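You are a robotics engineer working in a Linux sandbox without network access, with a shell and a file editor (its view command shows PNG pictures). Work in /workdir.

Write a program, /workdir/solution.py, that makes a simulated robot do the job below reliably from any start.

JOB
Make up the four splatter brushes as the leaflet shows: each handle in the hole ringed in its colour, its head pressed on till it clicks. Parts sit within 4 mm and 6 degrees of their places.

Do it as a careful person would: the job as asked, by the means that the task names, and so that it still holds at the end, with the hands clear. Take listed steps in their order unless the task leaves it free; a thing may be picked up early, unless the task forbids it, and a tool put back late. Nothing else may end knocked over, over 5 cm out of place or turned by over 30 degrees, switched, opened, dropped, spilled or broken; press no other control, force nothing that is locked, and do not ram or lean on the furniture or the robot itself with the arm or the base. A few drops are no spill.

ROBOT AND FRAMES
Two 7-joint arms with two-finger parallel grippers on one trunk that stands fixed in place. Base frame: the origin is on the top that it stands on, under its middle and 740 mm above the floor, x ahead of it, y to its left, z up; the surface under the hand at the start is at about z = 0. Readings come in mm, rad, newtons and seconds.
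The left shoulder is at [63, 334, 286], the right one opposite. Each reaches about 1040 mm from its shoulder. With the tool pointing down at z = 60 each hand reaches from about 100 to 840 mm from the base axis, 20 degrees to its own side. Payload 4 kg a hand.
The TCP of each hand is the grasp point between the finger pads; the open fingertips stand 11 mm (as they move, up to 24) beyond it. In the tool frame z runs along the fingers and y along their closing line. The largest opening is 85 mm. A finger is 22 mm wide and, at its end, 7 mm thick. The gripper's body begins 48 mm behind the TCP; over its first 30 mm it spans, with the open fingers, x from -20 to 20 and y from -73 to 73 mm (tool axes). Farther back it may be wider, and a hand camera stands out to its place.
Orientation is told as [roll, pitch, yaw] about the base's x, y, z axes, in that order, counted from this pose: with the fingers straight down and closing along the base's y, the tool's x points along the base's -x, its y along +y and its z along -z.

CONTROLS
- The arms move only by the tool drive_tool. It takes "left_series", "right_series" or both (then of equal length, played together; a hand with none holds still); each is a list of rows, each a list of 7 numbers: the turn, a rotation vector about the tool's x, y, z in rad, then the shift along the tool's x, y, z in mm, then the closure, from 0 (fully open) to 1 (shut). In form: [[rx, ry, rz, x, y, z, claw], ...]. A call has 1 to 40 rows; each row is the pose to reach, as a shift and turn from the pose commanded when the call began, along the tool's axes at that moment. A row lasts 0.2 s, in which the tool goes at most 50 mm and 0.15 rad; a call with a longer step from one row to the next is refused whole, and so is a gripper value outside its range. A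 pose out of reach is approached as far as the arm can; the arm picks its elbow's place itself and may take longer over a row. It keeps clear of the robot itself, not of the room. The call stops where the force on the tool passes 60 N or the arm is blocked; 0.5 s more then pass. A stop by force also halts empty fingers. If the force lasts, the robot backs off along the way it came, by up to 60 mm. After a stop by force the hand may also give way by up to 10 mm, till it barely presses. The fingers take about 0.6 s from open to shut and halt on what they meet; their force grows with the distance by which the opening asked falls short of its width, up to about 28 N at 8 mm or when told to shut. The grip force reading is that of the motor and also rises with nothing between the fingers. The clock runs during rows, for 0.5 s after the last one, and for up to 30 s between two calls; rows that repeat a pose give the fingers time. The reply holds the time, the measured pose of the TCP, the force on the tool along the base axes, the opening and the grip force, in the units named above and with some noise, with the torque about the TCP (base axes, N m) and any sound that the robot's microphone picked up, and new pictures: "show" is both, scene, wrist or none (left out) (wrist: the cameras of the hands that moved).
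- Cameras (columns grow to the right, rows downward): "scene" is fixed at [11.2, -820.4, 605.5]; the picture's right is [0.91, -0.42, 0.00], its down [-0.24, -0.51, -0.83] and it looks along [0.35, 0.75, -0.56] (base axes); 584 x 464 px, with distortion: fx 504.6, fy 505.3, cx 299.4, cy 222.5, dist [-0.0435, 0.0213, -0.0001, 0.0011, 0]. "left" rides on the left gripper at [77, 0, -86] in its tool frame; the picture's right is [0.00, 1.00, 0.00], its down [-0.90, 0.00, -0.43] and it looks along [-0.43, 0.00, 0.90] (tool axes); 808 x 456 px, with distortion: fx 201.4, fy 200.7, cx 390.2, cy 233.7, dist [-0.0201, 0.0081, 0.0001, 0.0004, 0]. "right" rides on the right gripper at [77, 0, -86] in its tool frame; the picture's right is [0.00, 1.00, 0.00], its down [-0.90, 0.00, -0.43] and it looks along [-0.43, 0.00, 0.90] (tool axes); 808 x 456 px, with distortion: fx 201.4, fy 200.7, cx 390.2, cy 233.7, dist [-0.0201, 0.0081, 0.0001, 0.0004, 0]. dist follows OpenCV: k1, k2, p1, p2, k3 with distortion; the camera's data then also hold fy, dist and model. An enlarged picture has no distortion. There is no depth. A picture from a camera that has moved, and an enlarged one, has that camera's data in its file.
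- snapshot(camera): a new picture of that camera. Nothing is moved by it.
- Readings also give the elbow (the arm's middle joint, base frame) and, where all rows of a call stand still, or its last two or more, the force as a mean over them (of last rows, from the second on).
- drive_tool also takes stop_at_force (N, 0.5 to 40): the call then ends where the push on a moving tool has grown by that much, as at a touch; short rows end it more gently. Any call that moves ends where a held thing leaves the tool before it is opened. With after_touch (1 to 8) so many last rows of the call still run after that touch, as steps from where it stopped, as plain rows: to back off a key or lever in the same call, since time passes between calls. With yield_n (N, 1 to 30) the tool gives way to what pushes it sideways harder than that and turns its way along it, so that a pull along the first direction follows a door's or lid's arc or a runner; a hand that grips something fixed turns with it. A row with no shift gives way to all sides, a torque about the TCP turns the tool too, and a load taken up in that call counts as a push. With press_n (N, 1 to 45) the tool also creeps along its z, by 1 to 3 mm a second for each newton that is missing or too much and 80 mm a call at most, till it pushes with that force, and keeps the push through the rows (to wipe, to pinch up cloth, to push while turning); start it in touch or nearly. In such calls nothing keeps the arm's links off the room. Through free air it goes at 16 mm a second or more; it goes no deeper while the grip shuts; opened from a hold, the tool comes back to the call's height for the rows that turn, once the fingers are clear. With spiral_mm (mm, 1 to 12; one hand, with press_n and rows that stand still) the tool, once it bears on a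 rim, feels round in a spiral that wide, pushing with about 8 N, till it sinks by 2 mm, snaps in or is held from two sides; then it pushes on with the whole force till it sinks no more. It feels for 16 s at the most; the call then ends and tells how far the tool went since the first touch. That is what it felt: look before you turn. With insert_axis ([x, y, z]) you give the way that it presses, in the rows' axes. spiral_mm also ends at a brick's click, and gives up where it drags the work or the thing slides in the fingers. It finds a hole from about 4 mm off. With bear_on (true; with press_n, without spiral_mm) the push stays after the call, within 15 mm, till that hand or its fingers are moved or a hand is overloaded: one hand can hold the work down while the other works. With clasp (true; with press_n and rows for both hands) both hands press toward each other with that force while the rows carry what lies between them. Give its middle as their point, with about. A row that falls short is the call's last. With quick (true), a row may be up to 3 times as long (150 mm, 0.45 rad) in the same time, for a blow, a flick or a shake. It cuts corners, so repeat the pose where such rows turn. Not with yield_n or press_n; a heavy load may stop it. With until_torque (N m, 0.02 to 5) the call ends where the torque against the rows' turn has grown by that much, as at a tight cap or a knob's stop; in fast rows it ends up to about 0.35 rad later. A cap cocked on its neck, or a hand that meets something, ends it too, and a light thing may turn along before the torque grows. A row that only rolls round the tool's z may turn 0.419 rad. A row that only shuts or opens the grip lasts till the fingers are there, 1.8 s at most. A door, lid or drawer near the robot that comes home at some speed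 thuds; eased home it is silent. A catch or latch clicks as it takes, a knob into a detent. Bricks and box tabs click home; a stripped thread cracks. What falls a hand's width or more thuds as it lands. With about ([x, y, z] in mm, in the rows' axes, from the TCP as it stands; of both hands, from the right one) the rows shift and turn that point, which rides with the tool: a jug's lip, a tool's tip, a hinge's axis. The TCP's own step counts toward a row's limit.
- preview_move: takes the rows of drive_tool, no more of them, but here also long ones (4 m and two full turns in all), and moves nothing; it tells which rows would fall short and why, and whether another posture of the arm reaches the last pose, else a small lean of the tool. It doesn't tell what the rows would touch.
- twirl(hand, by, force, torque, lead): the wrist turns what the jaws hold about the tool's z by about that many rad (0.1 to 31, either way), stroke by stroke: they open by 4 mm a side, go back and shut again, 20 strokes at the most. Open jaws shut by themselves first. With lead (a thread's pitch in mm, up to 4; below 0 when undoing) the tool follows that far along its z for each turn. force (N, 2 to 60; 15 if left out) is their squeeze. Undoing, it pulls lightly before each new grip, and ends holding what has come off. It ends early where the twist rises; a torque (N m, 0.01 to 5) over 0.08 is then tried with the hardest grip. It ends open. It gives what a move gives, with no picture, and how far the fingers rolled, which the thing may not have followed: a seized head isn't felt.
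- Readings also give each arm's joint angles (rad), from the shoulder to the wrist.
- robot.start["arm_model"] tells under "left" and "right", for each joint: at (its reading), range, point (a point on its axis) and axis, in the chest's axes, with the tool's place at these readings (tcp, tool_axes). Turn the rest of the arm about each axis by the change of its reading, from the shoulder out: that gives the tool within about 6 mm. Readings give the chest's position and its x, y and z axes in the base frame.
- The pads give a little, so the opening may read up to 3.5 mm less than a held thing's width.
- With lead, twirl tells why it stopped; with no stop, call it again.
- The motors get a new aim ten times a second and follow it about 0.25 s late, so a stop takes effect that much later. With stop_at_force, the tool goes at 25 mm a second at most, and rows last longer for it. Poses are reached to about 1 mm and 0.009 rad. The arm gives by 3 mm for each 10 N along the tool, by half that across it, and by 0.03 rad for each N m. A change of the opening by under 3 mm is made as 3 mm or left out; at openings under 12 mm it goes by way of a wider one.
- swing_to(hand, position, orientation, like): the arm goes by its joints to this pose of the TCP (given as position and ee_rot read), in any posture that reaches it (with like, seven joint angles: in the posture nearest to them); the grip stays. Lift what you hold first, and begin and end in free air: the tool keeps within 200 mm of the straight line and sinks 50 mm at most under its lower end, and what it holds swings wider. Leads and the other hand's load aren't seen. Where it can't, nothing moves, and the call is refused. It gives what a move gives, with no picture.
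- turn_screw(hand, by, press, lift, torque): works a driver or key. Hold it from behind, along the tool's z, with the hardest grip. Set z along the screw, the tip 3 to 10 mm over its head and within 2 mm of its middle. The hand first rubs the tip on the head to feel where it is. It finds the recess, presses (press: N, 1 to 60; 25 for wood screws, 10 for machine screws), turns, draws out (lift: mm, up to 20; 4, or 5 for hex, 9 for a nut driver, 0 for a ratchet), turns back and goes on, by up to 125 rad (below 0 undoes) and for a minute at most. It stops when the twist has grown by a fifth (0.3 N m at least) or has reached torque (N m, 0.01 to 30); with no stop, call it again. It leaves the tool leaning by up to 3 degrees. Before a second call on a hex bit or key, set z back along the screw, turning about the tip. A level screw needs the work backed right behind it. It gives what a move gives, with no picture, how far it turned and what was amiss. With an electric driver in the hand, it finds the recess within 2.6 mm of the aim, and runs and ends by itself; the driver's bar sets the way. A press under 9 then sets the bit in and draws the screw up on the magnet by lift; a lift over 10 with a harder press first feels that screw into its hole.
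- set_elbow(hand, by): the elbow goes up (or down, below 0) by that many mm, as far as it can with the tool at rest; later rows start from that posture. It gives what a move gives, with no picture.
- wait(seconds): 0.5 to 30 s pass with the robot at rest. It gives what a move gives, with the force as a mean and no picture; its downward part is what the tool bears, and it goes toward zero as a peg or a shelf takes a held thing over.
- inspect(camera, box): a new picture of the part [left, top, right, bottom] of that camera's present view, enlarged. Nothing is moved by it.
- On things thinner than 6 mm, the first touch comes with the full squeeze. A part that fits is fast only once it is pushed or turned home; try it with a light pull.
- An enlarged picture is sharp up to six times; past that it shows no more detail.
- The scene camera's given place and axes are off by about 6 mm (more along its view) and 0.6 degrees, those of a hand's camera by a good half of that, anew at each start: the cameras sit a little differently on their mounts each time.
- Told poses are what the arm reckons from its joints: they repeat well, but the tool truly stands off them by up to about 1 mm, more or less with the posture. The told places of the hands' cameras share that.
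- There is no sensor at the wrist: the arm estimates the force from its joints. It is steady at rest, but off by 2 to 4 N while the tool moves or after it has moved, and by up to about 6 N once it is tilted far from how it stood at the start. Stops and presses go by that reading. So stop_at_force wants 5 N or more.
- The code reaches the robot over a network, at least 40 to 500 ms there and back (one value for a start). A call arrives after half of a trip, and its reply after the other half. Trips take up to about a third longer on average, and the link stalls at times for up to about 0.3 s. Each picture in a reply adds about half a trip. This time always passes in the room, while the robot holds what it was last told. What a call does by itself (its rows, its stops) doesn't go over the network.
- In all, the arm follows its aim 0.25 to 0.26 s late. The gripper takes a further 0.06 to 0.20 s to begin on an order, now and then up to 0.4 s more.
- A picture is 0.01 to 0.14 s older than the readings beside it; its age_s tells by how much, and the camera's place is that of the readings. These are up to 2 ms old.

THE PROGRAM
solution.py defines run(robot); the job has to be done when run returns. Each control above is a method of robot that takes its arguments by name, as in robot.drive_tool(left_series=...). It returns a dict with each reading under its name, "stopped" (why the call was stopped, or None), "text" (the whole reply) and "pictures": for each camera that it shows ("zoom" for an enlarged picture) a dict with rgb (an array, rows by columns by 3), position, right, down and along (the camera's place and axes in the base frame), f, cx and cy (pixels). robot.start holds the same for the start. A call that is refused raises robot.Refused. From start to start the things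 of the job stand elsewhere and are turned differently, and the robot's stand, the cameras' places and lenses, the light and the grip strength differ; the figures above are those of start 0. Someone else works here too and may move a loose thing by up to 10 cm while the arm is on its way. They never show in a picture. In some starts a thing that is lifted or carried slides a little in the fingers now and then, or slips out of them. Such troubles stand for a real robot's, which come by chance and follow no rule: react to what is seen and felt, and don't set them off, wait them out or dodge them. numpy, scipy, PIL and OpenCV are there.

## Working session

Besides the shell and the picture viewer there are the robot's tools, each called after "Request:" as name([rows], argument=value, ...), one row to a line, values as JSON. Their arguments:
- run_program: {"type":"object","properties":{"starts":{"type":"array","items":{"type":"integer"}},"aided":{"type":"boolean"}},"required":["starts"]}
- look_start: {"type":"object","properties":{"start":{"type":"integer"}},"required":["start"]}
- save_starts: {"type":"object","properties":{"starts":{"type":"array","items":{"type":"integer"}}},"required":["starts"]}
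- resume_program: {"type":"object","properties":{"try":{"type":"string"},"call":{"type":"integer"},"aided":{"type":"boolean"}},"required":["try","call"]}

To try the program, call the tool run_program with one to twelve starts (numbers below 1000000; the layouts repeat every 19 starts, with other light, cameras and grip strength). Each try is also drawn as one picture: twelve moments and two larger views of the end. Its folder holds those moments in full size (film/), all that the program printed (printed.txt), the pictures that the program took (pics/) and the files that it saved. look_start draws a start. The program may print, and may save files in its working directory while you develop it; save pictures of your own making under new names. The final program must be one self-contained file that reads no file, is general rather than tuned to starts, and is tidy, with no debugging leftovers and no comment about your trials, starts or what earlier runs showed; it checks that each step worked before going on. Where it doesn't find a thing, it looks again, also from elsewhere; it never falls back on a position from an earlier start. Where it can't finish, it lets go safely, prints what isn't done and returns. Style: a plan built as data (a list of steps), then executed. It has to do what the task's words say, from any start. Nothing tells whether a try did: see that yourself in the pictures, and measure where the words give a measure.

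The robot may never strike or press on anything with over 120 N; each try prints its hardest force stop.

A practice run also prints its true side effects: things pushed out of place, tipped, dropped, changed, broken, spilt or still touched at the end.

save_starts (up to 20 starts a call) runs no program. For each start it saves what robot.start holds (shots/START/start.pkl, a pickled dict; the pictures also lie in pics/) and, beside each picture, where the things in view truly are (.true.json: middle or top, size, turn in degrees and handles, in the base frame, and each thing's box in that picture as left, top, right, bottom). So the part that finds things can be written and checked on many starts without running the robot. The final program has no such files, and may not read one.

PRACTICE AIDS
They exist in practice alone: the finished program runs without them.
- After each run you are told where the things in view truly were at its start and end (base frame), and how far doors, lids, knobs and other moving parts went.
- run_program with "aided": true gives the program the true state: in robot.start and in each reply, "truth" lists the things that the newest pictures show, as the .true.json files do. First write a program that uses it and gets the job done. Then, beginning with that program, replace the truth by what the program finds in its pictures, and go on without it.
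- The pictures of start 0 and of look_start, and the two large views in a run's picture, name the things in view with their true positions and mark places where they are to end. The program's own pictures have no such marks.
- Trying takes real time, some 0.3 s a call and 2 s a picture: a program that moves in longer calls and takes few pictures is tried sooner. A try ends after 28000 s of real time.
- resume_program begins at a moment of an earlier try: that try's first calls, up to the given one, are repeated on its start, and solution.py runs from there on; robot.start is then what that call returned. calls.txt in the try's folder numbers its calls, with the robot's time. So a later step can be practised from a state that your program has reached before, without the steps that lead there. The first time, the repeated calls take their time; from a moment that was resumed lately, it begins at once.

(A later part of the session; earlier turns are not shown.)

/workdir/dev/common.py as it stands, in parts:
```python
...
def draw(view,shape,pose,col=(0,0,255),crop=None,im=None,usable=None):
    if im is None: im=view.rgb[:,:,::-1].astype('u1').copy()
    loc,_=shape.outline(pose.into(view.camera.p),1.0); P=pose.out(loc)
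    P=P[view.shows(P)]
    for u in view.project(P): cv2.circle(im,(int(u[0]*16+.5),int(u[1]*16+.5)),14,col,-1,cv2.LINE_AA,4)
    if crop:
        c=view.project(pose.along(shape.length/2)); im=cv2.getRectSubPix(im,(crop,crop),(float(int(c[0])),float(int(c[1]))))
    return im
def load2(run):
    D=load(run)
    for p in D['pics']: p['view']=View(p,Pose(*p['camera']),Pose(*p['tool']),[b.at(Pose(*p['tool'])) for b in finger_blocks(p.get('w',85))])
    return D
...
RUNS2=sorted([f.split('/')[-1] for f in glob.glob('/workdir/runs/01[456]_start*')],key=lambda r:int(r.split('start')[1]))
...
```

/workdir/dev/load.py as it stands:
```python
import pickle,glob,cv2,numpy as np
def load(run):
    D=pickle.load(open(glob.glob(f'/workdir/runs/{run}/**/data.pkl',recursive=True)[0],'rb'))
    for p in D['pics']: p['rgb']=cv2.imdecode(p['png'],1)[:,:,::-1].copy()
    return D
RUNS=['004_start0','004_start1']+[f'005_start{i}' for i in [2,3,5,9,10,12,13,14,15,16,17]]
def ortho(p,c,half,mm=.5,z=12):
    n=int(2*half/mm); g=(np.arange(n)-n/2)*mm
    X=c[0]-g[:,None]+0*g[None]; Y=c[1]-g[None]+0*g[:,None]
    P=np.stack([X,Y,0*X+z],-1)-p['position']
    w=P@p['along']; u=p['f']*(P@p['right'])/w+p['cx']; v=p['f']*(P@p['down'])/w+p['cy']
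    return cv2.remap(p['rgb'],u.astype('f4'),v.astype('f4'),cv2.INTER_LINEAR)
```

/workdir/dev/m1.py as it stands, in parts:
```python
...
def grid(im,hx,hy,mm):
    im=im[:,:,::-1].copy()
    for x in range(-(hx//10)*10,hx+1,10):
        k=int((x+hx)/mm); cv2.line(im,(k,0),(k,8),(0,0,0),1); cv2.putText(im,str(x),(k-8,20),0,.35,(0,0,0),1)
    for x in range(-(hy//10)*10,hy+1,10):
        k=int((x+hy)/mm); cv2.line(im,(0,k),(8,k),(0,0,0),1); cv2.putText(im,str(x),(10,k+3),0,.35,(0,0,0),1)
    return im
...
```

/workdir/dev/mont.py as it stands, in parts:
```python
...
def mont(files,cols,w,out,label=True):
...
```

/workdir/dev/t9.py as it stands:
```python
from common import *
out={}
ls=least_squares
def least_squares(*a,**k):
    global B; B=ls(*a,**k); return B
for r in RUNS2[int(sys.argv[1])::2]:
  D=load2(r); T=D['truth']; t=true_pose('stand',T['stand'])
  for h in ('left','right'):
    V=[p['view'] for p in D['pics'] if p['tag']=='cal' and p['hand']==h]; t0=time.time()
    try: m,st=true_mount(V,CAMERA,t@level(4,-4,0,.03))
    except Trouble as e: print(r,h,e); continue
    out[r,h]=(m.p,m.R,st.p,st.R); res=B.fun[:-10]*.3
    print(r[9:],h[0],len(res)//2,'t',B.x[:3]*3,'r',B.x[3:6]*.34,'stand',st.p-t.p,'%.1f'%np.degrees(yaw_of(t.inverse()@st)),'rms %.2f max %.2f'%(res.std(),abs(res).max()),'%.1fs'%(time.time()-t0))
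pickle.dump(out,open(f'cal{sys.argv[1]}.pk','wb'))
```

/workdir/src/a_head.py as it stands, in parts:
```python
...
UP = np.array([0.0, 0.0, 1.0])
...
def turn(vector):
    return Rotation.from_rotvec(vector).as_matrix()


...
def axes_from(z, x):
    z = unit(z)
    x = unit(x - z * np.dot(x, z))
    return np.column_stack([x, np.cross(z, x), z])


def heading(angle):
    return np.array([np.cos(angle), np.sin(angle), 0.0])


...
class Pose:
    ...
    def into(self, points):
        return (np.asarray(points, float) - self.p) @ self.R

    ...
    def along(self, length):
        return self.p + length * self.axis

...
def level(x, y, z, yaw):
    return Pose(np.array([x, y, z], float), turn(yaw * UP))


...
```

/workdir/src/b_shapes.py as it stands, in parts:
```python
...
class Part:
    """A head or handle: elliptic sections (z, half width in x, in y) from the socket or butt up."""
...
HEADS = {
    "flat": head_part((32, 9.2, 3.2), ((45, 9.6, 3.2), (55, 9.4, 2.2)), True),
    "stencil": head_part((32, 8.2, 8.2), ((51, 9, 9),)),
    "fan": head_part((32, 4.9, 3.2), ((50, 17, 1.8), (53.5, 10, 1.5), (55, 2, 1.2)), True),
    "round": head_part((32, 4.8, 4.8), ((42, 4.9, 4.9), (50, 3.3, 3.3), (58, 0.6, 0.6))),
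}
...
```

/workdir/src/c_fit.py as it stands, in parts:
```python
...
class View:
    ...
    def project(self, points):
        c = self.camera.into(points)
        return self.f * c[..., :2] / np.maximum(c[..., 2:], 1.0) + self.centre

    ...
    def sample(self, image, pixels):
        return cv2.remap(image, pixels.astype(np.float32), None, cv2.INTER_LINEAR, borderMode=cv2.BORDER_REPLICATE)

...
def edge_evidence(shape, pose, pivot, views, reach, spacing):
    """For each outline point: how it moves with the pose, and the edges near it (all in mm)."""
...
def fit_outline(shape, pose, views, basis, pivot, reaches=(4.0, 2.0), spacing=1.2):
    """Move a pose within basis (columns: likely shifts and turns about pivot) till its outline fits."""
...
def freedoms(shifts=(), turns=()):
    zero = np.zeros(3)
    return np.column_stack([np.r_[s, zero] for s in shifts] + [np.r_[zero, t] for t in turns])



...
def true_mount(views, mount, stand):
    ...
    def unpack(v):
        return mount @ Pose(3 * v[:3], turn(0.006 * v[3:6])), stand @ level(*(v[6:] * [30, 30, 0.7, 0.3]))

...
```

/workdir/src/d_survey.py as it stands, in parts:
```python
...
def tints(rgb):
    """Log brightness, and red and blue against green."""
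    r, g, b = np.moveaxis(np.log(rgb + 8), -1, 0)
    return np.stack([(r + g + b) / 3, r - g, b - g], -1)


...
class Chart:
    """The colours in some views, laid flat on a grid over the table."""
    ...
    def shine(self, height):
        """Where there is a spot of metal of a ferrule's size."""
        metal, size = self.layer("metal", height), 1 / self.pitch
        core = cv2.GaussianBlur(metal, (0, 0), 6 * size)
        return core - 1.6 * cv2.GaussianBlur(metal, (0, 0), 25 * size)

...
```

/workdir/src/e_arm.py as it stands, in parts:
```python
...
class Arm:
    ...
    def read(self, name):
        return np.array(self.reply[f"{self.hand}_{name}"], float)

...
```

```bash
cd /workdir/dev && sed -i 's/^from common import \*/exec(open("\/workdir\/dev\/common.py").read())/' t9.py && (python t9.py 0 > /tmp/a0 & python t9.py 1 > /tmp/a1; wait; cat /tmp/a0 /tmp/a1)
```

```text
0 l 17 t [ 3.63 -1.25 -0.5 ] r [-0.08  0.15  0.04] stand [-0.33 -1.04 -0.01] 0.5 rms 0.18 max 0.43 0.3s
0 r 18 t [ 0.98  0.83 -7.6 ] r [0.16 0.12 0.04] stand [ 0.92 -0.45 -0.31] -0.2 rms 0.08 max 0.18 0.3s
2 l 18 t [ 0.49  0.12 -8.  ] r [-0.14 -0.24 -0.12] stand [ 0.14  0.48 -0.31] -0.7 rms 0.06 max 0.15 0.2s
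2 r 18 t [ 1.47 -1.79 -6.37] r [-0.05  0.15  0.04] stand [ 0.22  0.27 -0.21] 0.1 rms 0.06 max 0.11 0.2s
4 l 17 t [ 1.84 -0.18  2.97] r [-0.16  0.01 -0.05] stand [ 0.05 -0.08  0.13] -0.5 rms 0.14 max 0.27 0.2s
4 r 17 t [ 0.52 -0.49  6.13] r [-0.19 -0.13 -0.07] stand [ 0.17 -0.19  0.26] -0.5 rms 0.11 max 0.27 0.2s
6 l 16 t [-0.15  2.89  6.26] r [ 0.39 -0.21 -0.1 ] stand [-0.66 -0.09  0.2 ] 0.0 rms 0.06 max 0.16 0.2s
6 r 18 t [-0.38  0.1  -6.88] r [-0.05  0.08  0.06] stand [-0.58 -0.41 -0.26] 0.2 rms 0.10 max 0.22 0.2s
8 l 16 t [-0.5   0.65  7.54] r [ 0.24 -0.18 -0.07] stand [-0.65 -0.21  0.28] 0.1 rms 0.06 max 0.12 0.2s
8 r 18 t [-3.67 -1.96 -0.83] r [-0.13 -0.01  0.05] stand [-0.64  0.09 -0.01] -0.2 rms 0.08 max 0.13 0.2s
10 l 17 t [ 2.26  0.09 -2.42] r [-0.14  0.14  0.02] stand [ 0.4  -0.24 -0.12] 0.5 rms 0.09 max 0.22 0.2s
10 r 15 t [4.34 3.39 0.49] r [ 0.06  0.04 -0.07] stand [-0.74 -0.48 -0.05] 0.6 rms 0.20 max 0.38 0.2s
12 l 18 t [-0.29  2.08 -2.4 ] r [0.1  0.11 0.07] stand [ 0.38  1.26 -0.17] 0.6 rms 0.13 max 0.29 0.2s
12 r 18 t [ 0.96  0.   -1.94] r [-0.24 -0.19 -0.11] stand [-0.12  0.4  -0.07] 0.3 rms 0.11 max 0.23 0.2s
14 l 17 t [-4.2   0.14  2.92] r [-0.12 -0.21 -0.01] stand [-0.55 -0.11  0.13] 0.6 rms 0.16 max 0.37 0.2s
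14 r 20 t [-0.52  3.69 -3.13] r [-0.14  0.28  0.12] stand [-1.63 -0.42 -0.25] 0.3 rms 0.20 max 0.46 0.2s
16 l 17 t [ 1.77 -0.13  2.89] r [0.04 0.09 0.01] stand [0.4  0.09 0.13] 0.0 rms 0.06 max 0.15 0.2s
16 r 17 t [0.12 2.6  6.94] r [0.01 0.06 0.02] stand [-1.01  0.24  0.2 ] 0.1 rms 0.15 max 0.40 0.2s
18 l 18 t [-2.24  0.83 -4.42] r [ 0.23 -0.1  -0.  ] stand [ 0.14 -0.51 -0.25] -0.2 rms 0.15 max 0.45 0.2s
18 r 17 t [-3.62 -1.6   8.05] r [0.03 0.16 0.12] stand [-0.43  0.52  0.34] -0.2 rms 0.10 max 0.24 0.2s
1 l 17 t [ 1.44 -0.07  0.16] r [-0.24 -0.2  -0.13] stand [-0.65  0.43  0.02] -0.4 rms 0.08 max 0.21 0.3s
1 r 16 t [ 0.23  2.35 -1.61] r [-0.15 -0.2  -0.09] stand [-0.65  0.57 -0.14] -0.4 rms 0.08 max 0.17 0.2s
3 l 11 t [4.33 4.37 4.15] r [-0.12  0.01 -0.08] stand [ 0.77 -0.07  0.08] -0.6 rms 0.13 max 0.31 0.2s
3 r 17 t [-2.64  3.25  0.43] r [-0.14 -0.05  0.03] stand [ 0.24 -0.07 -0.05] -0.5 rms 0.10 max 0.29 0.2s
5 l 17 t [ 0.58  3.49 -1.21] r [ 0.03  0.02 -0.02] stand [ 0.3  -0.12 -0.13] -0.5 rms 0.12 max 0.31 0.2s
5 r 17 t [-0.56  3.24  0.44] r [ 0.06 -0.19 -0.1 ] stand [0.13 0.24 0.01] -0.1 rms 0.21 max 0.37 0.2s
7 l 18 t [ 2.36  0.3  -3.74] r [ 0.2  -0.21 -0.15] stand [ 0.64  0.07 -0.19] 0.8 rms 0.18 max 0.57 0.2s
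7 r 12 t [-4.99  2.21 -0.5 ] r [-0.13 -0.19 -0.  ] stand [ 0.32  0.02 -0.07] 0.0 rms 0.04 max 0.08 0.2s
9 l 19 t [-0.19  0.78 -1.35] r [-0.17  0.27  0.15] stand [-0.12  0.47 -0.07] -0.3 rms 0.13 max 0.31 0.2s
9 r 17 t [ 1.95 -0.72  4.4 ] r [-0.13  0.16  0.04] stand [0.24 0.48 0.2 ] -0.3 rms 0.09 max 0.21 0.2s
11 l 18 t [-1.18  1.08 -6.47] r [0.13 0.22 0.14] stand [-0.12  0.37 -0.26] 0.0 rms 0.13 max 0.29 0.2s
11 r 18 t [-1.68 -3.39  1.22] r [-0.19 -0.04  0.02] stand [-0.31  0.82  0.18] -0.2 rms 0.21 max 0.48 0.2s
13 l 17 t [ 0.27 -1.48  4.86] r [-0.32 -0.13 -0.07] stand [-0.29 -0.34  0.24] -0.3 rms 0.06 max 0.13 0.2s
13 r 17 t [ 0.94 -2.58  4.65] r [-0.23 -0.16 -0.09] stand [ 0.22 -0.73  0.27] -0.4 rms 0.13 max 0.32 0.2s
15 l 20 t [ 2.21 -1.33 -4.24] r [0.01 0.18 0.05] stand [-0.34  0.02 -0.18] -0.1 rms 0.16 max 0.35 0.2s
15 r 17 t [-0.46  1.9   5.67] r [-0.14  0.2   0.11] stand [ 0.04 -0.73  0.19] 0.1 rms 0.17 max 0.41 0.2s
17 l 18 t [ 0.37 -1.37 -4.52] r [ 0.15 -0.36 -0.17] stand [ 0.05 -0.69 -0.16] -0.5 rms 0.09 max 0.20 0.2s
17 r 18 t [ 1.5  -4.15 -5.13] r [-0.13  0.18  0.06] stand [ 0.38 -0.27 -0.12] -0.3 rms 0.08 max 0.18 0.2s
```

```bash
cd /workdir && sed -i 's/v\[6:\] \* \[30, 30, 0.7, 0.3\]/v[6:] * [30, 30, 0.3, 0.3]/' src/c_fit.py && cat >> src/d_survey.py <<'E'


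def lying(part, point, anchor, yaw, dip=0.0, roll=0.0):
    axis = np.cos(dip) * heading(yaw) - np.sin(dip) * UP
    return Pose(point - anchor * axis, axes_from(axis, heading(yaw + np.pi / 2)) @ turn(roll * UP))


def fit_part(part, pose, views, spread, swing, reaches, spacing=1.2):
    """Fit a head or handle that is free to shift and turn in every way."""
    turns = [swing * pose.R[:, 0], swing * pose.R[:, 1]] + [1.5 * swing * pose.axis] * part.bladed
    return fit_outline(part, pose, views, freedoms(spread * np.eye(3), turns), pose.along(0.45 * part.length), reaches, spacing)


def best_fit(part, guesses, views):
    """The best of many rough fits, shaken a few times so that it does not rest on a wrong edge."""
    fits = [fit_part(part, guess, views, 4.0, 0.17, (7, 3), 2.5) for guess in guesses]
    fits = [fit_part(part, pose, views, 2.0, 0.08, (3,)) for pose, _ in sorted(fits, key=lambda fit: -fit[1])[:3]]
    for shift, roll in ((2.5, 0), (-2.5, 0)) + ((0, 0.5), (0, -0.5)) * part.bladed + ((0, 0),):
        pose = max(fits, key=lambda fit: fit[1])[0] @ level(0, 0, shift, roll)
        fits.append(fit_part(part, pose, views, 1.0, 0.08, (2.5, 1.5)))
    return max(fits, key=lambda fit: fit[1])


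def tint_along(pose, views, low, high):
    points = pose.along(np.linspace(low, high, 12)[:, None])
    return np.median([tints(view.sample(cv2.blur(view.rgb, (9, 9)), view.project(points)[None]))[0] for view in views], axis=(0, 1))
E
cd dev && python t9.py 0 > /tmp/a0; python t9.py 1 > /tmp/a1; cat >> common.py <<'E'
def loadc(r):
    D=load2(r); C={}
    for k in (0,1): C.update(pickle.load(open(f'/workdir/dev/cal{k}.pk','rb')))
    for p in D['pics']: p['view'].camera=p['view'].tool@Pose(*C[r,p['hand']][:2])
    D['mat']={h:Chart([p['view'] for p in D['pics'] if p['tag']=='survey' and p['hand']==h],np.arange(70,660,3.),np.arange(-620,560,3.)).mat for h in('left','right')}
    D['V']=lambda tag,hand=None:[p['view'] for p in D['pics'] if p['tag']==tag and hand in(None,p['hand'])]
    return D
E
cat > t10.py <<'E'
exec(open("/workdir/dev/common.py").read())
out={}
for r in RUNS2[int(sys.argv[1])::2]:
    D=loadc(r); T=D['truth']
    for n,sh in HEADS.items():
        V=D['V'](n); c=np.array(T[n]['centre'],float); t0=time.time()
        C=Chart(V,c[0]+np.arange(-45,45,1.5),c[1]+np.arange(-45,45,1.5),D['mat']['right'])
        best=max(((C.shine(h)[20:40,20:40].max(),h) for h in (9,17,33,61)))
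        s=C.shine(best[1])[15:45,15:45]; P=C.grid[15:45,15:45][np.unravel_index(s.argmax(),s.shape)]+best[1]*UP
        G=[lying(sh,P,15,y,.15,ro) for y in np.arange(12)*np.pi/6 for ro in ((0,1.57) if n=='flat' else (0,))]
        p,sc=best_fit(sh,G,V); out[r,n]=(p.p,p.R,sc)
        print(r[9:],n,'%.2f'%sc,'shine %.2f %d'%best,'P',p.into(P),'dc',p.into(c)-[0,0,sh.length/2],'tilt %.1f/%d'%(np.degrees(np.arccos(p.axis[2])),T[n]['tilt']),'roll %d'%np.degrees(np.arcsin(abs(p.R[2,0]))),tint_along(p,V,35,45)-C.mat,'%.1fs'%(time.time()-t0),flush=True)
pickle.dump(out,open(f'heads{sys.argv[1]}.pk','wb'))
E
(python t10.py 0 > /tmp/a0 & python t10.py 1 > /tmp/a1; wait; cat /tmp/a0 /tmp/a1 | sort -k2,2 -k1,1n)
```

```text
0 fan 0.39 shine 0.51 17 P [-1.01 -1.13 15.8 ] dc [1.44 0.02 0.66] tilt 112.4/111 roll 8 [-0.16  0.24 -0.24] 2.3s
1 fan 0.34 shine 0.51 17 P [ 0.47  0.33 14.46] dc [0.43 0.88 0.46] tilt 109.2/109 roll 29 [-0.13  0.24 -0.26] 2.2s
2 fan 0.34 shine 0.54 17 P [-0.31  0.59 15.72] dc [-0.11  0.23  0.94] tilt 102.0/102 roll 3 [ 0.08  0.23 -0.21] 1.7s
3 fan 0.36 shine 0.57 17 P [ 1.08 -0.53 15.63] dc [ 0.92 -0.26  0.29] tilt 100.7/102 roll 4 [-0.29  0.25 -0.26] 1.7s
4 fan 0.28 shine 0.56 17 P [ 1.19 -0.25 16.47] dc [ 0.4  -0.55  0.82] tilt 96.6/96 roll 28 [-0.25  0.26 -0.28] 1.5s
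5 fan 0.29 shine 0.52 17 P [ 0.21 -0.64 16.04] dc [-1.12  0.1   1.19] tilt 112.6/111 roll 7 [-0.14  0.22 -0.23] 1.5s
6 fan 0.29 shine 0.45 17 P [-0.88 -0.48 15.46] dc [0.36 0.33 0.4 ] tilt 103.0/102 roll 0 [-0.36  0.25 -0.24] 1.9s
7 fan 0.33 shine 0.59 17 P [ 0.02  1.43 15.29] dc [ 1.16  0.43 -0.21] tilt 103.3/102 roll 30 [ 0.    0.26 -0.25] 2.1s
8 fan 0.36 shine 0.55 17 P [ 0.26 -0.22 15.95] dc [0.05 0.41 0.69] tilt 102.2/102 roll 6 [-0.24  0.25 -0.26] 2.4s
9 fan 0.34 shine 0.57 17 P [-0.08  0.46 15.77] dc [0.28 0.07 1.24] tilt 97.1/96 roll 1 [-0.13  0.24 -0.24] 2.4s
10 fan 0.37 shine 0.53 17 P [ 0.09 -0.77 16.2 ] dc [ 1.12 -0.03  0.74] tilt 112.0/111 roll 8 [-0.03  0.23 -0.2 ] 1.9s
11 fan 0.33 shine 0.54 17 P [-0.4   0.56 16.6 ] dc [ 0.48  0.8  -0.15] tilt 102.5/102 roll 6 [-0.08  0.25 -0.25] 2.0s
12 fan 0.26 shine 0.57 17 P [-0.01  0.31 14.78] dc [-0.39 -0.89  0.67] tilt 89.0/91 roll 8 [-0.12  0.27 -0.29] 1.8s
13 fan 0.33 shine 0.51 17 P [-0.54 -0.12 14.15] dc [0.27 0.44 0.18] tilt 102.2/102 roll 27 [-0.04  0.24 -0.23] 1.6s
14 fan 0.26 shine 0.56 9 P [ 0.23 -2.26 14.01] dc [ 0.16 -1.5   1.4 ] tilt 85.1/85 roll 6 [-0.28  0.26 -0.26] 1.8s
15 fan 0.29 shine 0.52 17 P [ 0.15  1.77 13.52] dc [0.06 0.94 1.07] tilt 110.3/110 roll 2 [-0.06  0.25 -0.25] 1.5s
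16 fan 0.36 shine 0.52 17 P [ 0.44 -0.56 15.8 ] dc [-1.03  0.3   0.44] tilt 102.7/102 roll 6 [-0.4   0.25 -0.24] 1.8s
17 fan 0.31 shine 0.56 17 P [-1.    6.11 12.02] dc [-0.48 -0.22  1.45] tilt 103.0/102 roll 1 [-0.12  0.23 -0.22] 1.8s
0 flat 0.34 shine 0.57 9 P [-0.43  0.3  18.87] dc [ 0.51 -0.13  0.28] tilt 98.6/99 roll 15 [-0.72  0.65 -0.53] 2.9s
1 flat 0.38 shine 0.55 9 P [-0.55 -3.94 19.99] dc [-0.21 -0.21  0.46] tilt 108.4/109 roll 2 [-0.69  0.64 -0.49] 2.9s
2 flat 0.32 shine 0.56 17 P [ 0.54  0.47 17.92] dc [ 0.86 -0.15  1.22] tilt 108.8/108 roll 10 [-1.23  0.68 -0.6 ] 2.3s
3 flat 0.31 shine 0.56 9 P [-0.2  -0.39 12.92] dc [-0.6   0.02  0.48] tilt 89.1/89 roll 69 [-1.26  0.69 -0.59] 2.3s
4 flat 0.29 shine 0.57 17 P [ 0.    0.61 19.02] dc [0.22 0.65 0.86] tilt 102.5/102 roll 4 [-0.48  0.62 -0.55] 2.7s
5 flat 0.33 shine 0.56 17 P [-0.35 -0.55 17.23] dc [ 0.13 -1.07  0.94] tilt 102.3/102 roll 13 [-1.    0.6  -0.43] 2.5s
6 flat 0.30 shine 0.55 17 P [ 1.59  0.09 16.65] dc [0.84 0.9  0.09] tilt 98.5/99 roll 66 [-0.78  0.6  -0.41] 3.1s
7 flat 0.25 shine 0.57 9 P [ 0.12  0.19 14.18] dc [-0.63  0.63  0.81] tilt 92.4/92 roll 12 [-1.05  0.69 -0.65] 3.1s
8 flat 0.28 shine 0.53 17 P [ 0.24  0.46 19.81] dc [-0.06 -0.31  0.03] tilt 99.0/102 roll 7 [-0.59  0.62 -0.51] 2.9s
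9 flat 0.31 shine 0.59 9 P [-0.52  0.72 18.34] dc [-0.38  0.22  0.63] tilt 99.3/99 roll 19 [-1.02  0.63 -0.47] 2.9s
10 flat 0.34 shine 0.57 17 P [ 0.29  0.25 18.4 ] dc [-0.39 -0.99  0.75] tilt 101.6/101 roll 13 [-0.6   0.59 -0.45] 2.8s
11 flat 0.27 shine 0.58 17 P [-1.74 -1.82 20.65] dc [-0.87 -2.15  0.85] tilt 102.5/102 roll 0 [-0.78  0.61 -0.37] 2.6s
12 flat 0.30 shine 0.55 17 P [ 0.43  0.92 18.74] dc [-0.51  0.52  0.53] tilt 101.0/101 roll 9 [-0.63  0.6  -0.43] 1.8s
13 flat 0.34 shine 0.57 9 P [-0.29  0.62 19.88] dc [-0.25  0.27  0.28] tilt 102.1/102 roll 0 [-0.49  0.59 -0.38] 2.3s
14 flat 0.35 shine 0.52 17 P [-0.21  0.71 20.08] dc [ 0.41  0.17 -0.47] tilt 102.3/102 roll 0 [-0.54  0.54 -0.26] 2.4s
15 flat 0.30 shine 0.59 9 P [ 0.42  0.31 19.26] dc [ 2.1   0.02 -0.1 ] tilt 102.0/102 roll 0 [-0.64  0.63 -0.55] 2.5s
16 flat 0.32 shine 0.57 17 P [-0.21 -0.08 17.85] dc [-1.53 -0.06  0.07] tilt 102.2/102 roll 1 [-0.73  0.6  -0.4 ] 2.4s
17 flat 0.31 shine 0.57 17 P [-0.6  -0.1  19.73] dc [-0.65 -0.43  0.13] tilt 102.3/102 roll 0 [-1.    0.61 -0.41] 2.3s
0 round 0.31 shine 0.56 9 P [-0.31 -0.48 14.18] dc [-0.52 -0.54  0.97] tilt 97.1/98 roll 2 [-0.56  0.23 -0.02] 1.2s
1 round 0.35 shine 0.56 9 P [ 0.59  0.29 14.68] dc [-0.08  0.48  0.8 ] tilt 98.3/99 roll 0 [-1.1   0.28 -0.04] 1.2s
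2 round 0.37 shine 0.55 17 P [-0.07  3.54 14.1 ] dc [-0.36  0.07  0.69] tilt 107.5/107 roll 2 [-1.1   0.24  0.02] 1.7s
3 round 0.33 shine 0.58 9 P [ 0.63 -0.74 13.98] dc [-0.37 -0.3   0.92] tilt 87.9/88 roll 0 [-1.17  0.25 -0.01] 1.5s
4 round 0.31 shine 0.51 17 P [ 0.06 -0.69 14.78] dc [ 0.64 -0.74  0.67] tilt 97.5/99 roll 1 [-0.94  0.26 -0.02] 1.9s
5 round 0.27 shine 0.55 17 P [ 1.91  8.05 15.02] dc [0.32 0.96 1.07] tilt 82.2/84 roll 0 [-0.6   0.19  0.03] 2.1s
6 round 0.36 shine 0.54 9 P [ 0.13  0.36 16.23] dc [0.19 0.48 0.96] tilt 98.9/99 roll 1 [-1.11  0.28 -0.03] 1.9s
7 round 0.30 shine 0.57 9 P [-0.14 -0.04 14.43] dc [-0.29 -0.02  0.86] tilt 97.5/98 roll 3 [-1.57  0.3  -0.03] 1.9s
8 round 0.29 shine 0.56 9 P [-0.23  0.31 14.02] dc [-0.39 -0.05  0.81] tilt 96.0/98 roll 2 [-1.77  0.44 -0.21] 1.9s
9 round 0.27 shine 0.56 17 P [ 0.08  5.88 14.2 ] dc [ 0.13 -0.33  0.05] tilt 85.4/84 roll 0 [-1.26  0.35 -0.1 ] 1.9s
10 round 0.35 shine 0.57 9 P [-0.87 -0.11 14.92] dc [0.1 0.  1.1] tilt 97.9/98 roll 1 [-1.47  0.32 -0.09] 1.3s
11 round 0.35 shine 0.54 17 P [-1.11  4.54 15.51] dc [ 0.23 -0.66  0.74] tilt 77.5/78 roll 0 [-1.02  0.26 -0.01] 1.5s
12 round 0.32 shine 0.52 17 P [-0.61  0.88 15.  ] dc [-0.16 -0.01  1.04] tilt 110.2/111 roll 2 [-0.66  0.22 -0.01] 1.4s
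13 round 0.28 shine 0.48 17 P [ 1.42 -1.17 15.93] dc [ 1.04 -0.82  1.21] tilt 99.5/99 roll 0 [-0.82  0.27 -0.01] 1.2s
14 round 0.33 shine 0.55 17 P [ 0.69  0.06 16.16] dc [ 0.57 -0.49 -0.47] tilt 106.4/107 roll 4 [-1.31  0.25 -0.02] 1.5s
15 round 0.30 shine 0.48 17 P [-1.62 -0.8  16.12] dc [-0.38 -0.52 -0.41] tilt 100.1/99 roll 4 [-0.79  0.24  0.01] 1.3s
16 round 0.34 shine 0.55 9 P [ 0.14 -1.58 11.89] dc [ 0.51 -0.87  0.23] tilt 82.4/83 roll 0 [-1.02  0.32 -0.04] 1.3s
17 round 0.31 shine 0.54 17 P [-0.01  4.83 14.52] dc [-0.21 -0.59  0.25] tilt 73.4/75 roll 1 [-1.04  0.3  -0.06] 15.1s
0 stencil 0.34 shine 0.55 17 P [ 0.75 -0.04 16.85] dc [-0.57  0.07  0.86] tilt 90.7/91 roll 0 [-0.11  0.22 -0.18] 1.8s
1 stencil 0.34 shine 0.58 17 P [-0.07 -0.46 16.97] dc [ 0.05 -0.29  0.21] tilt 91.1/91 roll 0 [ 0.05  0.2  -0.17] 1.8s
2 stencil 0.40 shine 0.57 17 P [-0.26 -0.53 16.47] dc [-0.32 -0.35  0.09] tilt 91.2/91 roll 1 [-0.05  0.21 -0.17] 1.4s
3 stencil 0.36 shine 0.59 17 P [-0.21 -0.39 15.64] dc [-0.14 -0.27  0.74] tilt 90.6/91 roll 1 [-0.19  0.21 -0.18] 1.3s
4 stencil 0.32 shine 0.55 17 P [-0.07  5.91 14.16] dc [-0.14  0.35  1.24] tilt 78.8/80 roll 0 [-0.14  0.23 -0.2 ] 1.3s
5 stencil 0.24 shine 0.58 17 P [-0.29  2.39 15.27] dc [-0.81  1.25 -0.24] tilt 83.5/89 roll 0 [ 0.03  0.2  -0.16] 1.2s
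6 stencil 0.28 shine 0.51 17 P [ 0.37  0.18 16.67] dc [0.34 0.54 0.65] tilt 92.2/91 roll 1 [-0.18  0.22 -0.17] 1.9s
7 stencil 0.27 shine 0.54 17 P [-1.04 -0.98 17.32] dc [ 0.28 -0.88 -0.21] tilt 90.7/91 roll 0 [-0.02  0.21 -0.15] 2.0s
8 stencil 0.31 shine 0.54 9 P [ 0.  -0.8 17.1] dc [ 0.45 -0.69  0.33] tilt 90.7/91 roll 0 [-0.11  0.21 -0.16] 1.9s
9 stencil 0.33 shine 0.57 17 P [ 0.38  0.49 16.8 ] dc [ 0.49 -0.54  0.49] tilt 102.5/102 roll 0 [ 0.14  0.21 -0.15] 1.9s
10 stencil 0.33 shine 0.57 9 P [ 0.3  -0.52 17.85] dc [ 0.46 -0.41  1.47] tilt 90.7/91 roll 0 [-0.2   0.22 -0.19] 1.3s
11 stencil 0.26 shine 0.56 9 P [-0.05  1.07 16.32] dc [-0.12  0.83 -0.06] tilt 88.5/89 roll 1 [-0.72  0.24 -0.25] 1.3s
12 stencil 0.31 shine 0.58 17 P [-0.41 -1.08 16.05] dc [-0.65 -0.94  0.61] tilt 90.8/91 roll 0 [-0.06  0.22 -0.19] 1.3s
13 stencil 0.29 shine 0.45 17 P [-1.29 -0.7  17.99] dc [ 0.54 -0.7  -0.24] tilt 90.2/91 roll 0 [-0.13  0.22 -0.18] 1.4s
14 stencil 0.31 shine 0.56 17 P [-0.86 -0.23 19.23] dc [ 0.36 -0.15  1.54] tilt 104.6/103 roll 4 [-0.13  0.21 -0.18] 1.5s
15 stencil 0.30 shine 0.43 17 P [-0.43  0.35 16.56] dc [ 0.6  -0.26 -0.27] tilt 86.3/91 roll 2 [-0.14  0.22 -0.18] 1.3s
16 stencil 0.31 shine 0.56 17 P [ 0.29  2.28 18.24] dc [-1.11  0.71 -0.22] tilt 101.6/103 roll 1 [-0.08  0.21 -0.16] 1.4s
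17 stencil 0.33 shine 0.53 17 P [ 0.18 -1.28 21.51] dc [-0.24 -1.03  0.34] tilt 106.2/106 roll 4 [-0.18  0.2  -0.17] 1.7s
```

```bash
cd /workdir/dev && tail -3 /tmp/a0; ls -la heads*.pk; cat > t11.py <<'E'
exec(open("/workdir/dev/common.py").read())
H={}
for k in (0,1): H.update(pickle.load(open(f'heads{k}.pk','rb')))
ims=[]
for a in sys.argv[1:]:
    s,n=a.split(':'); r=RUNS2[int(s)]; D=loadc(r); p=Pose(*H[r,n][:2])
    for v in D['V'](n): ims.append(draw(v,HEADS[n],p,crop=360))
mont(ims,6,300,'/workdir/view/m.png')
E
python t11.py 1:flat 3:flat 7:flat 13:flat 6:flat 1:fan 2:fan 7:fan 1:round 5:stencil
```

```text
16 stencil 0.31 shine 0.56 17 P [ 0.29  2.28 18.24] dc [-1.11  0.71 -0.22] tilt 101.6/103 roll 1 [-0.08  0.21 -0.16] 1.4s
16 fan 0.36 shine 0.52 17 P [ 0.44 -0.56 15.8 ] dc [-1.03  0.3   0.44] tilt 102.7/102 roll 6 [-0.4   0.25 -0.24] 1.8s
16 round 0.34 shine 0.55 9 P [ 0.14 -1.58 11.89] dc [ 0.51 -0.87  0.23] tilt 82.4/83 roll 0 [-1.02  0.32 -0.04] 1.3s
-rw-r--r-- 1 agent agent 6584 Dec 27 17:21 heads1.pkTraceback (most recent call last):
  File "/workdir/dev/t11.py", line 3, in <module>
    for k in (0,1): H.update(pickle.load(open(f'heads{k}.pk','rb')))
                                         ~~~~^^^^^^^^^^^^^^^^^^^^^
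FileNotFoundError: [Errno 2] No such file or directory: 'heads0.pk'
```

```bash
cd /workdir/dev && sed -i 's/^def loadc(r):/import gc\ndef loadc(r):\n    gc.collect()/' common.py && python t10.py 0 | tail -4 && python t11.py 1:flat 3:flat 7:flat 13:flat 6:flat 1:fan 2:fan 7:fan 1:round 5:stencil
```

```text
18 flat 0.34 shine 0.56 9 P [ 0.23  0.47 19.84] dc [-0.78  0.05  0.17] tilt 101.9/102 roll 1 [-0.86  0.62 -0.5 ] 1.6s
18 stencil 0.29 shine 0.58 9 P [-0.51  0.32 17.63] dc [-0.13  0.47  1.12] tilt 91.0/91 roll 0 [-0.27  0.23 -0.2 ] 0.9s
18 fan 0.35 shine 0.49 17 P [-0.04  0.73 14.55] dc [-1.11 -0.23  0.48] tilt 111.7/111 roll 9 [-0.49  0.24 -0.2 ] 1.0s
18 round 0.31 shine 0.56 17 P [-1.01 -0.55 15.38] dc [0.66 0.03 1.4 ] tilt 99.9/99 roll 0 [-0.87  0.23 -0.  ] 0.9s
```

View /workdir/view/m.png

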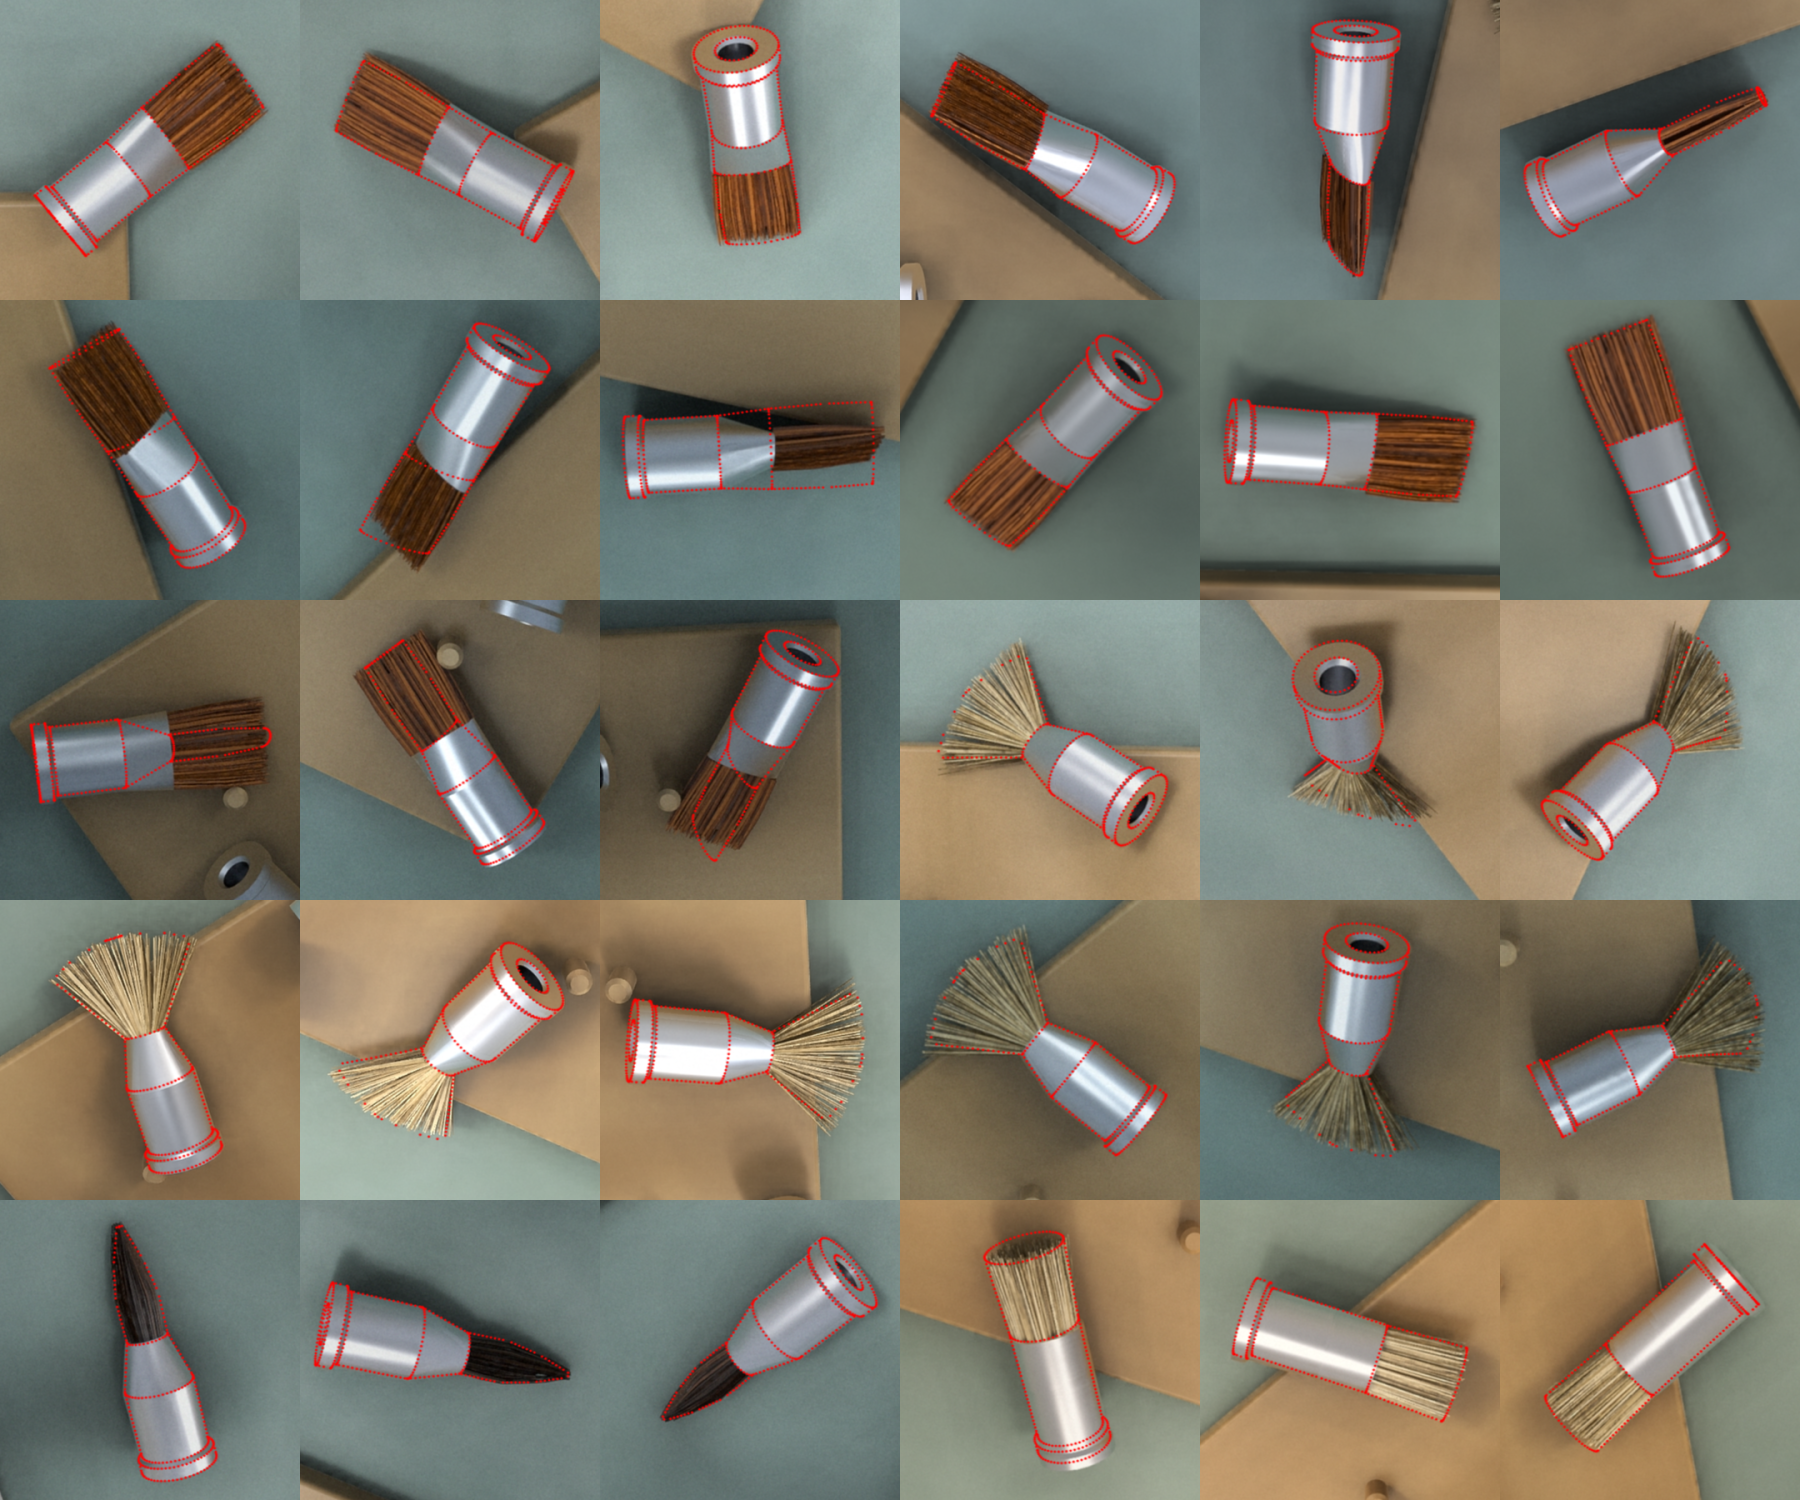

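```bash
cd /workdir && python - <<'E'
s=open('src/d_survey.py').read()
i=s.index('def best_fit('); j=s.index('def tint_along')
s=s[:i]+'''def best_of(fits):
    return max(fits, key=lambda fit: fit[1])


def shaken_fit(part, pose, views):
    """A close fit, started afresh from poses round about so that it does not rest on a wrong edge."""
    best = fit_part(part, pose, views, 2.0, 0.08, (3,))
    rolls = [level(0, 0, 0, roll) for roll in np.arange(1, 8) * np.pi / 8] * part.bladed
    tips = [Pose(25 * (UP - turn(way) @ UP), turn(way)) for way in 0.09 * np.vstack([np.eye(3)[:2], -np.eye(3)[:2]])]
    for shakes in (rolls, [level(0, 0, 2.5, 0), level(0, 0, -2.5, 0)] + tips, [level(0, 0, 0, 0)]):
        best = best_of([best] + [fit_part(part, best[0] @ shake, views, 1.0, 0.07, (2,)) for shake in shakes])
    return best


def best_fit(part, guesses, views):
    fits = sorted((fit_part(part, guess, views, 4.0, 0.17, (7, 3), 2.5) for guess in guesses), key=lambda fit: -fit[1])
    pose, _ = best_of(fit_part(part, pose, views, 2.0, 0.08, (3,)) for pose, _ in fits[:3])
    return shaken_fit(part, pose, views)


'''+s[j:]
open('src/d_survey.py','w').write(s)
E
cd dev; sed -i "s/for ro in ((0,1.57) if n=='flat' else (0,))/for ro in (0,)/" t10.py; (python t10.py 0 > /tmp/a0 & python t10.py 1 > /tmp/a1; wait)
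cat > t12.py <<'E'
exec(open("/workdir/dev/common.py").read())
H={}
for k in (0,1): H.update(pickle.load(open(f'heads{k}.pk','rb')))
n=sys.argv[1]
data=[]
for r in RUNS2:
    D=loadc(r); V=D['V'](n); p=Pose(*H[r,n][:2])
    for v in V:
        c=v.project(p.along(28)).astype(int); x0=int(np.clip(c[0]-230,0,808-460)); v.rgb=v.rgb[:,x0:x0+460].copy(); v.centre=v.centre-[x0,0]; v.layers; 
    data.append([V,p]); del D
P=dict(rb=9.2,zb=3.2,zc=4.2,rc=8.2,ze=20.5,zm=32,rs=4.6)
P.update(dict(flat=dict(ma=9.2,mb=3.2,z1=45,a1=9.9,b1=3.4,z2=55,a2=9.6,b2=2.2),stencil=dict(z1=51,a1=9),fan=dict(ma=4.9,mb=3.2,z1=50,a1=18,b1=1.8,z2=53.5,a2=10,z3=55),round=dict(ma=4.8,z1=42,a1=4.9,z2=50,a2=3.3,z3=58))[n])
def make(P):
    g=type('G',(),P); F=((0,g.rb,g.rb),(g.zb,g.rb,g.rb),(g.zc,g.rc,g.rc),(g.ze,g.rc,g.rc))
    if n=='flat': m,h=(g.zm,g.ma,g.mb),((g.z1,g.a1,g.b1),(g.z2,g.a2,g.b2))
    if n=='stencil': m,h=(g.zm,g.rc,g.rc),((g.z1,g.a1,g.a1),)
    if n=='fan': m,h=(g.zm,g.ma,g.mb),((g.z1,g.a1,g.b1),(g.z2,g.a2,1.5),(g.z3,2,1.2))
    if n=='round': m,h=(g.zm,g.ma,g.ma),((g.z1,g.a1,g.a1),(g.z2,g.a2,g.a2),(g.z3,.6,.6))
    return Part(F+(m,)+h,((0,g.rs,g.rs),)+(F if n!='stencil' else F[:-1])+(m,h[-1]),m[0],n in('flat','fan'))
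def score(P):
    sh=make(P); tot=[]
    for V,p in data:
        ev=edge_evidence(sh,p,p.along(25),V,.8,1.2); _,e,c,w,wd=ev
        tot.append((c*np.exp(-.5*(e/np.hypot(wd,.15)[:,None])**2)).max(1)@w/w.sum())
    return np.mean(tot)
for sweep in range(3):
    for d in data: d[1]=fit_part(make(P),d[1],d[0],1.,.05,(1.5,))[0]
    s=score(P)
    for k in P:
        st=(.15 if k in('rb','zb','zc','rc','rs') else .3 if k[0] in 'm' or k in('zm','ze') else .5)/(1+(sweep==2))
        for sg in (1,-1):
            moved=False
            for _ in range(5):
                Q=dict(P); Q[k]+=sg*st; s2=score(Q)
                if s2>s+2e-4: P,s,moved=Q,s2,True
                else: break
            if moved: break
    print(n,'%.3f'%s,{k:round(v,2) for k,v in P.items()},flush=True)
E
( (python t12.py flat; python t12.py round) > /tmp/b0 & (python t12.py fan; python t12.py stencil) > /tmp/b1; wait; cat /tmp/b0 /tmp/b1)
```

```text
flat 0.384 {'rb': 9.2, 'zb': 3.2, 'zc': 4.2, 'rc': 8.35, 'ze': 20.2, 'zm': 32, 'rs': 4.75, 'ma': 9.2, 'mb': 3.2, 'z1': 45, 'a1': 9.9, 'b1': 3.4, 'z2': 55.5, 'a2': 9.6, 'b2': 0.7}
flat 0.401 {'rb': 9.35, 'zb': 3.2, 'zc': 4.2, 'rc': 8.35, 'ze': 20.2, 'zm': 32, 'rs': 4.75, 'ma': 9.5, 'mb': 3.2, 'z1': 45, 'a1': 10.4, 'b1': 2.9, 'z2': 55.5, 'a2': 9.6, 'b2': 0.2}
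flat 0.434 {'rb': 9.35, 'zb': 3.12, 'zc': 4.12, 'rc': 8.42, 'ze': 20.05, 'zm': 32, 'rs': 4.83, 'ma': 9.5, 'mb': 3.2, 'z1': 45, 'a1': 10.65, 'b1': 2.9, 'z2': 55.5, 'a2': 10.1, 'b2': 0.2}
round 0.381 {'rb': 9.2, 'zb': 3.2, 'zc': 4.2, 'rc': 8.35, 'ze': 20.2, 'zm': 32, 'rs': 4.75, 'ma': 4.8, 'z1': 42.5, 'a1': 4.9, 'z2': 51.0, 'a2': 3.3, 'z3': 59.0}
round 0.393 {'rb': 9.35, 'zb': 3.2, 'zc': 4.2, 'rc': 8.35, 'ze': 20.2, 'zm': 32.3, 'rs': 4.75, 'ma': 4.8, 'z1': 42.5, 'a1': 4.9, 'z2': 51.5, 'a2': 3.3, 'z3': 59.0}
round 0.409 {'rb': 9.35, 'zb': 3.2, 'zc': 4.12, 'rc': 8.42, 'ze': 20.2, 'zm': 32.15, 'rs': 4.75, 'ma': 4.8, 'z1': 42.5, 'a1': 4.9, 'z2': 51.5, 'a2': 3.3, 'z3': 59.0}
fan 0.376 {'rb': 9.2, 'zb': 3.2, 'zc': 4.2, 'rc': 8.2, 'ze': 20.2, 'zm': 32, 'rs': 4.75, 'ma': 5.2, 'mb': 3.2, 'z1': 50, 'a1': 18, 'b1': 1.8, 'z2': 54.0, 'a2': 10, 'z3': 54.0}
fan 0.387 {'rb': 9.2, 'zb': 3.2, 'zc': 4.2, 'rc': 8.35, 'ze': 20.2, 'zm': 32, 'rs': 4.75, 'ma': 4.9, 'mb': 3.2, 'z1': 50, 'a1': 18.5, 'b1': 1.8, 'z2': 53.5, 'a2': 10, 'z3': 53.5}
fan 0.407 {'rb': 9.27, 'zb': 3.12, 'zc': 4.12, 'rc': 8.42, 'ze': 20.2, 'zm': 32.15, 'rs': 4.83, 'ma': 4.9, 'mb': 2.9, 'z1': 50, 'a1': 18.5, 'b1': 1.8, 'z2': 53.5, 'a2': 10, 'z3': 53.5}
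stencil 0.346 {'rb': 9.2, 'zb': 3.2, 'zc': 4.05, 'rc': 8.2, 'ze': 20.5, 'zm': 32, 'rs': 4.75, 'z1': 51.5, 'a1': 9.5}
stencil 0.353 {'rb': 9.2, 'zb': 3.05, 'zc': 4.05, 'rc': 8.2, 'ze': 20.5, 'zm': 32, 'rs': 4.75, 'z1': 51.5, 'a1': 9.5}
stencil 0.360 {'rb': 9.27, 'zb': 3.05, 'zc': 4.05, 'rc': 8.27, 'ze': 20.5, 'zm': 32.15, 'rs': 4.75, 'z1': 51.5, 'a1': 9.5}
```

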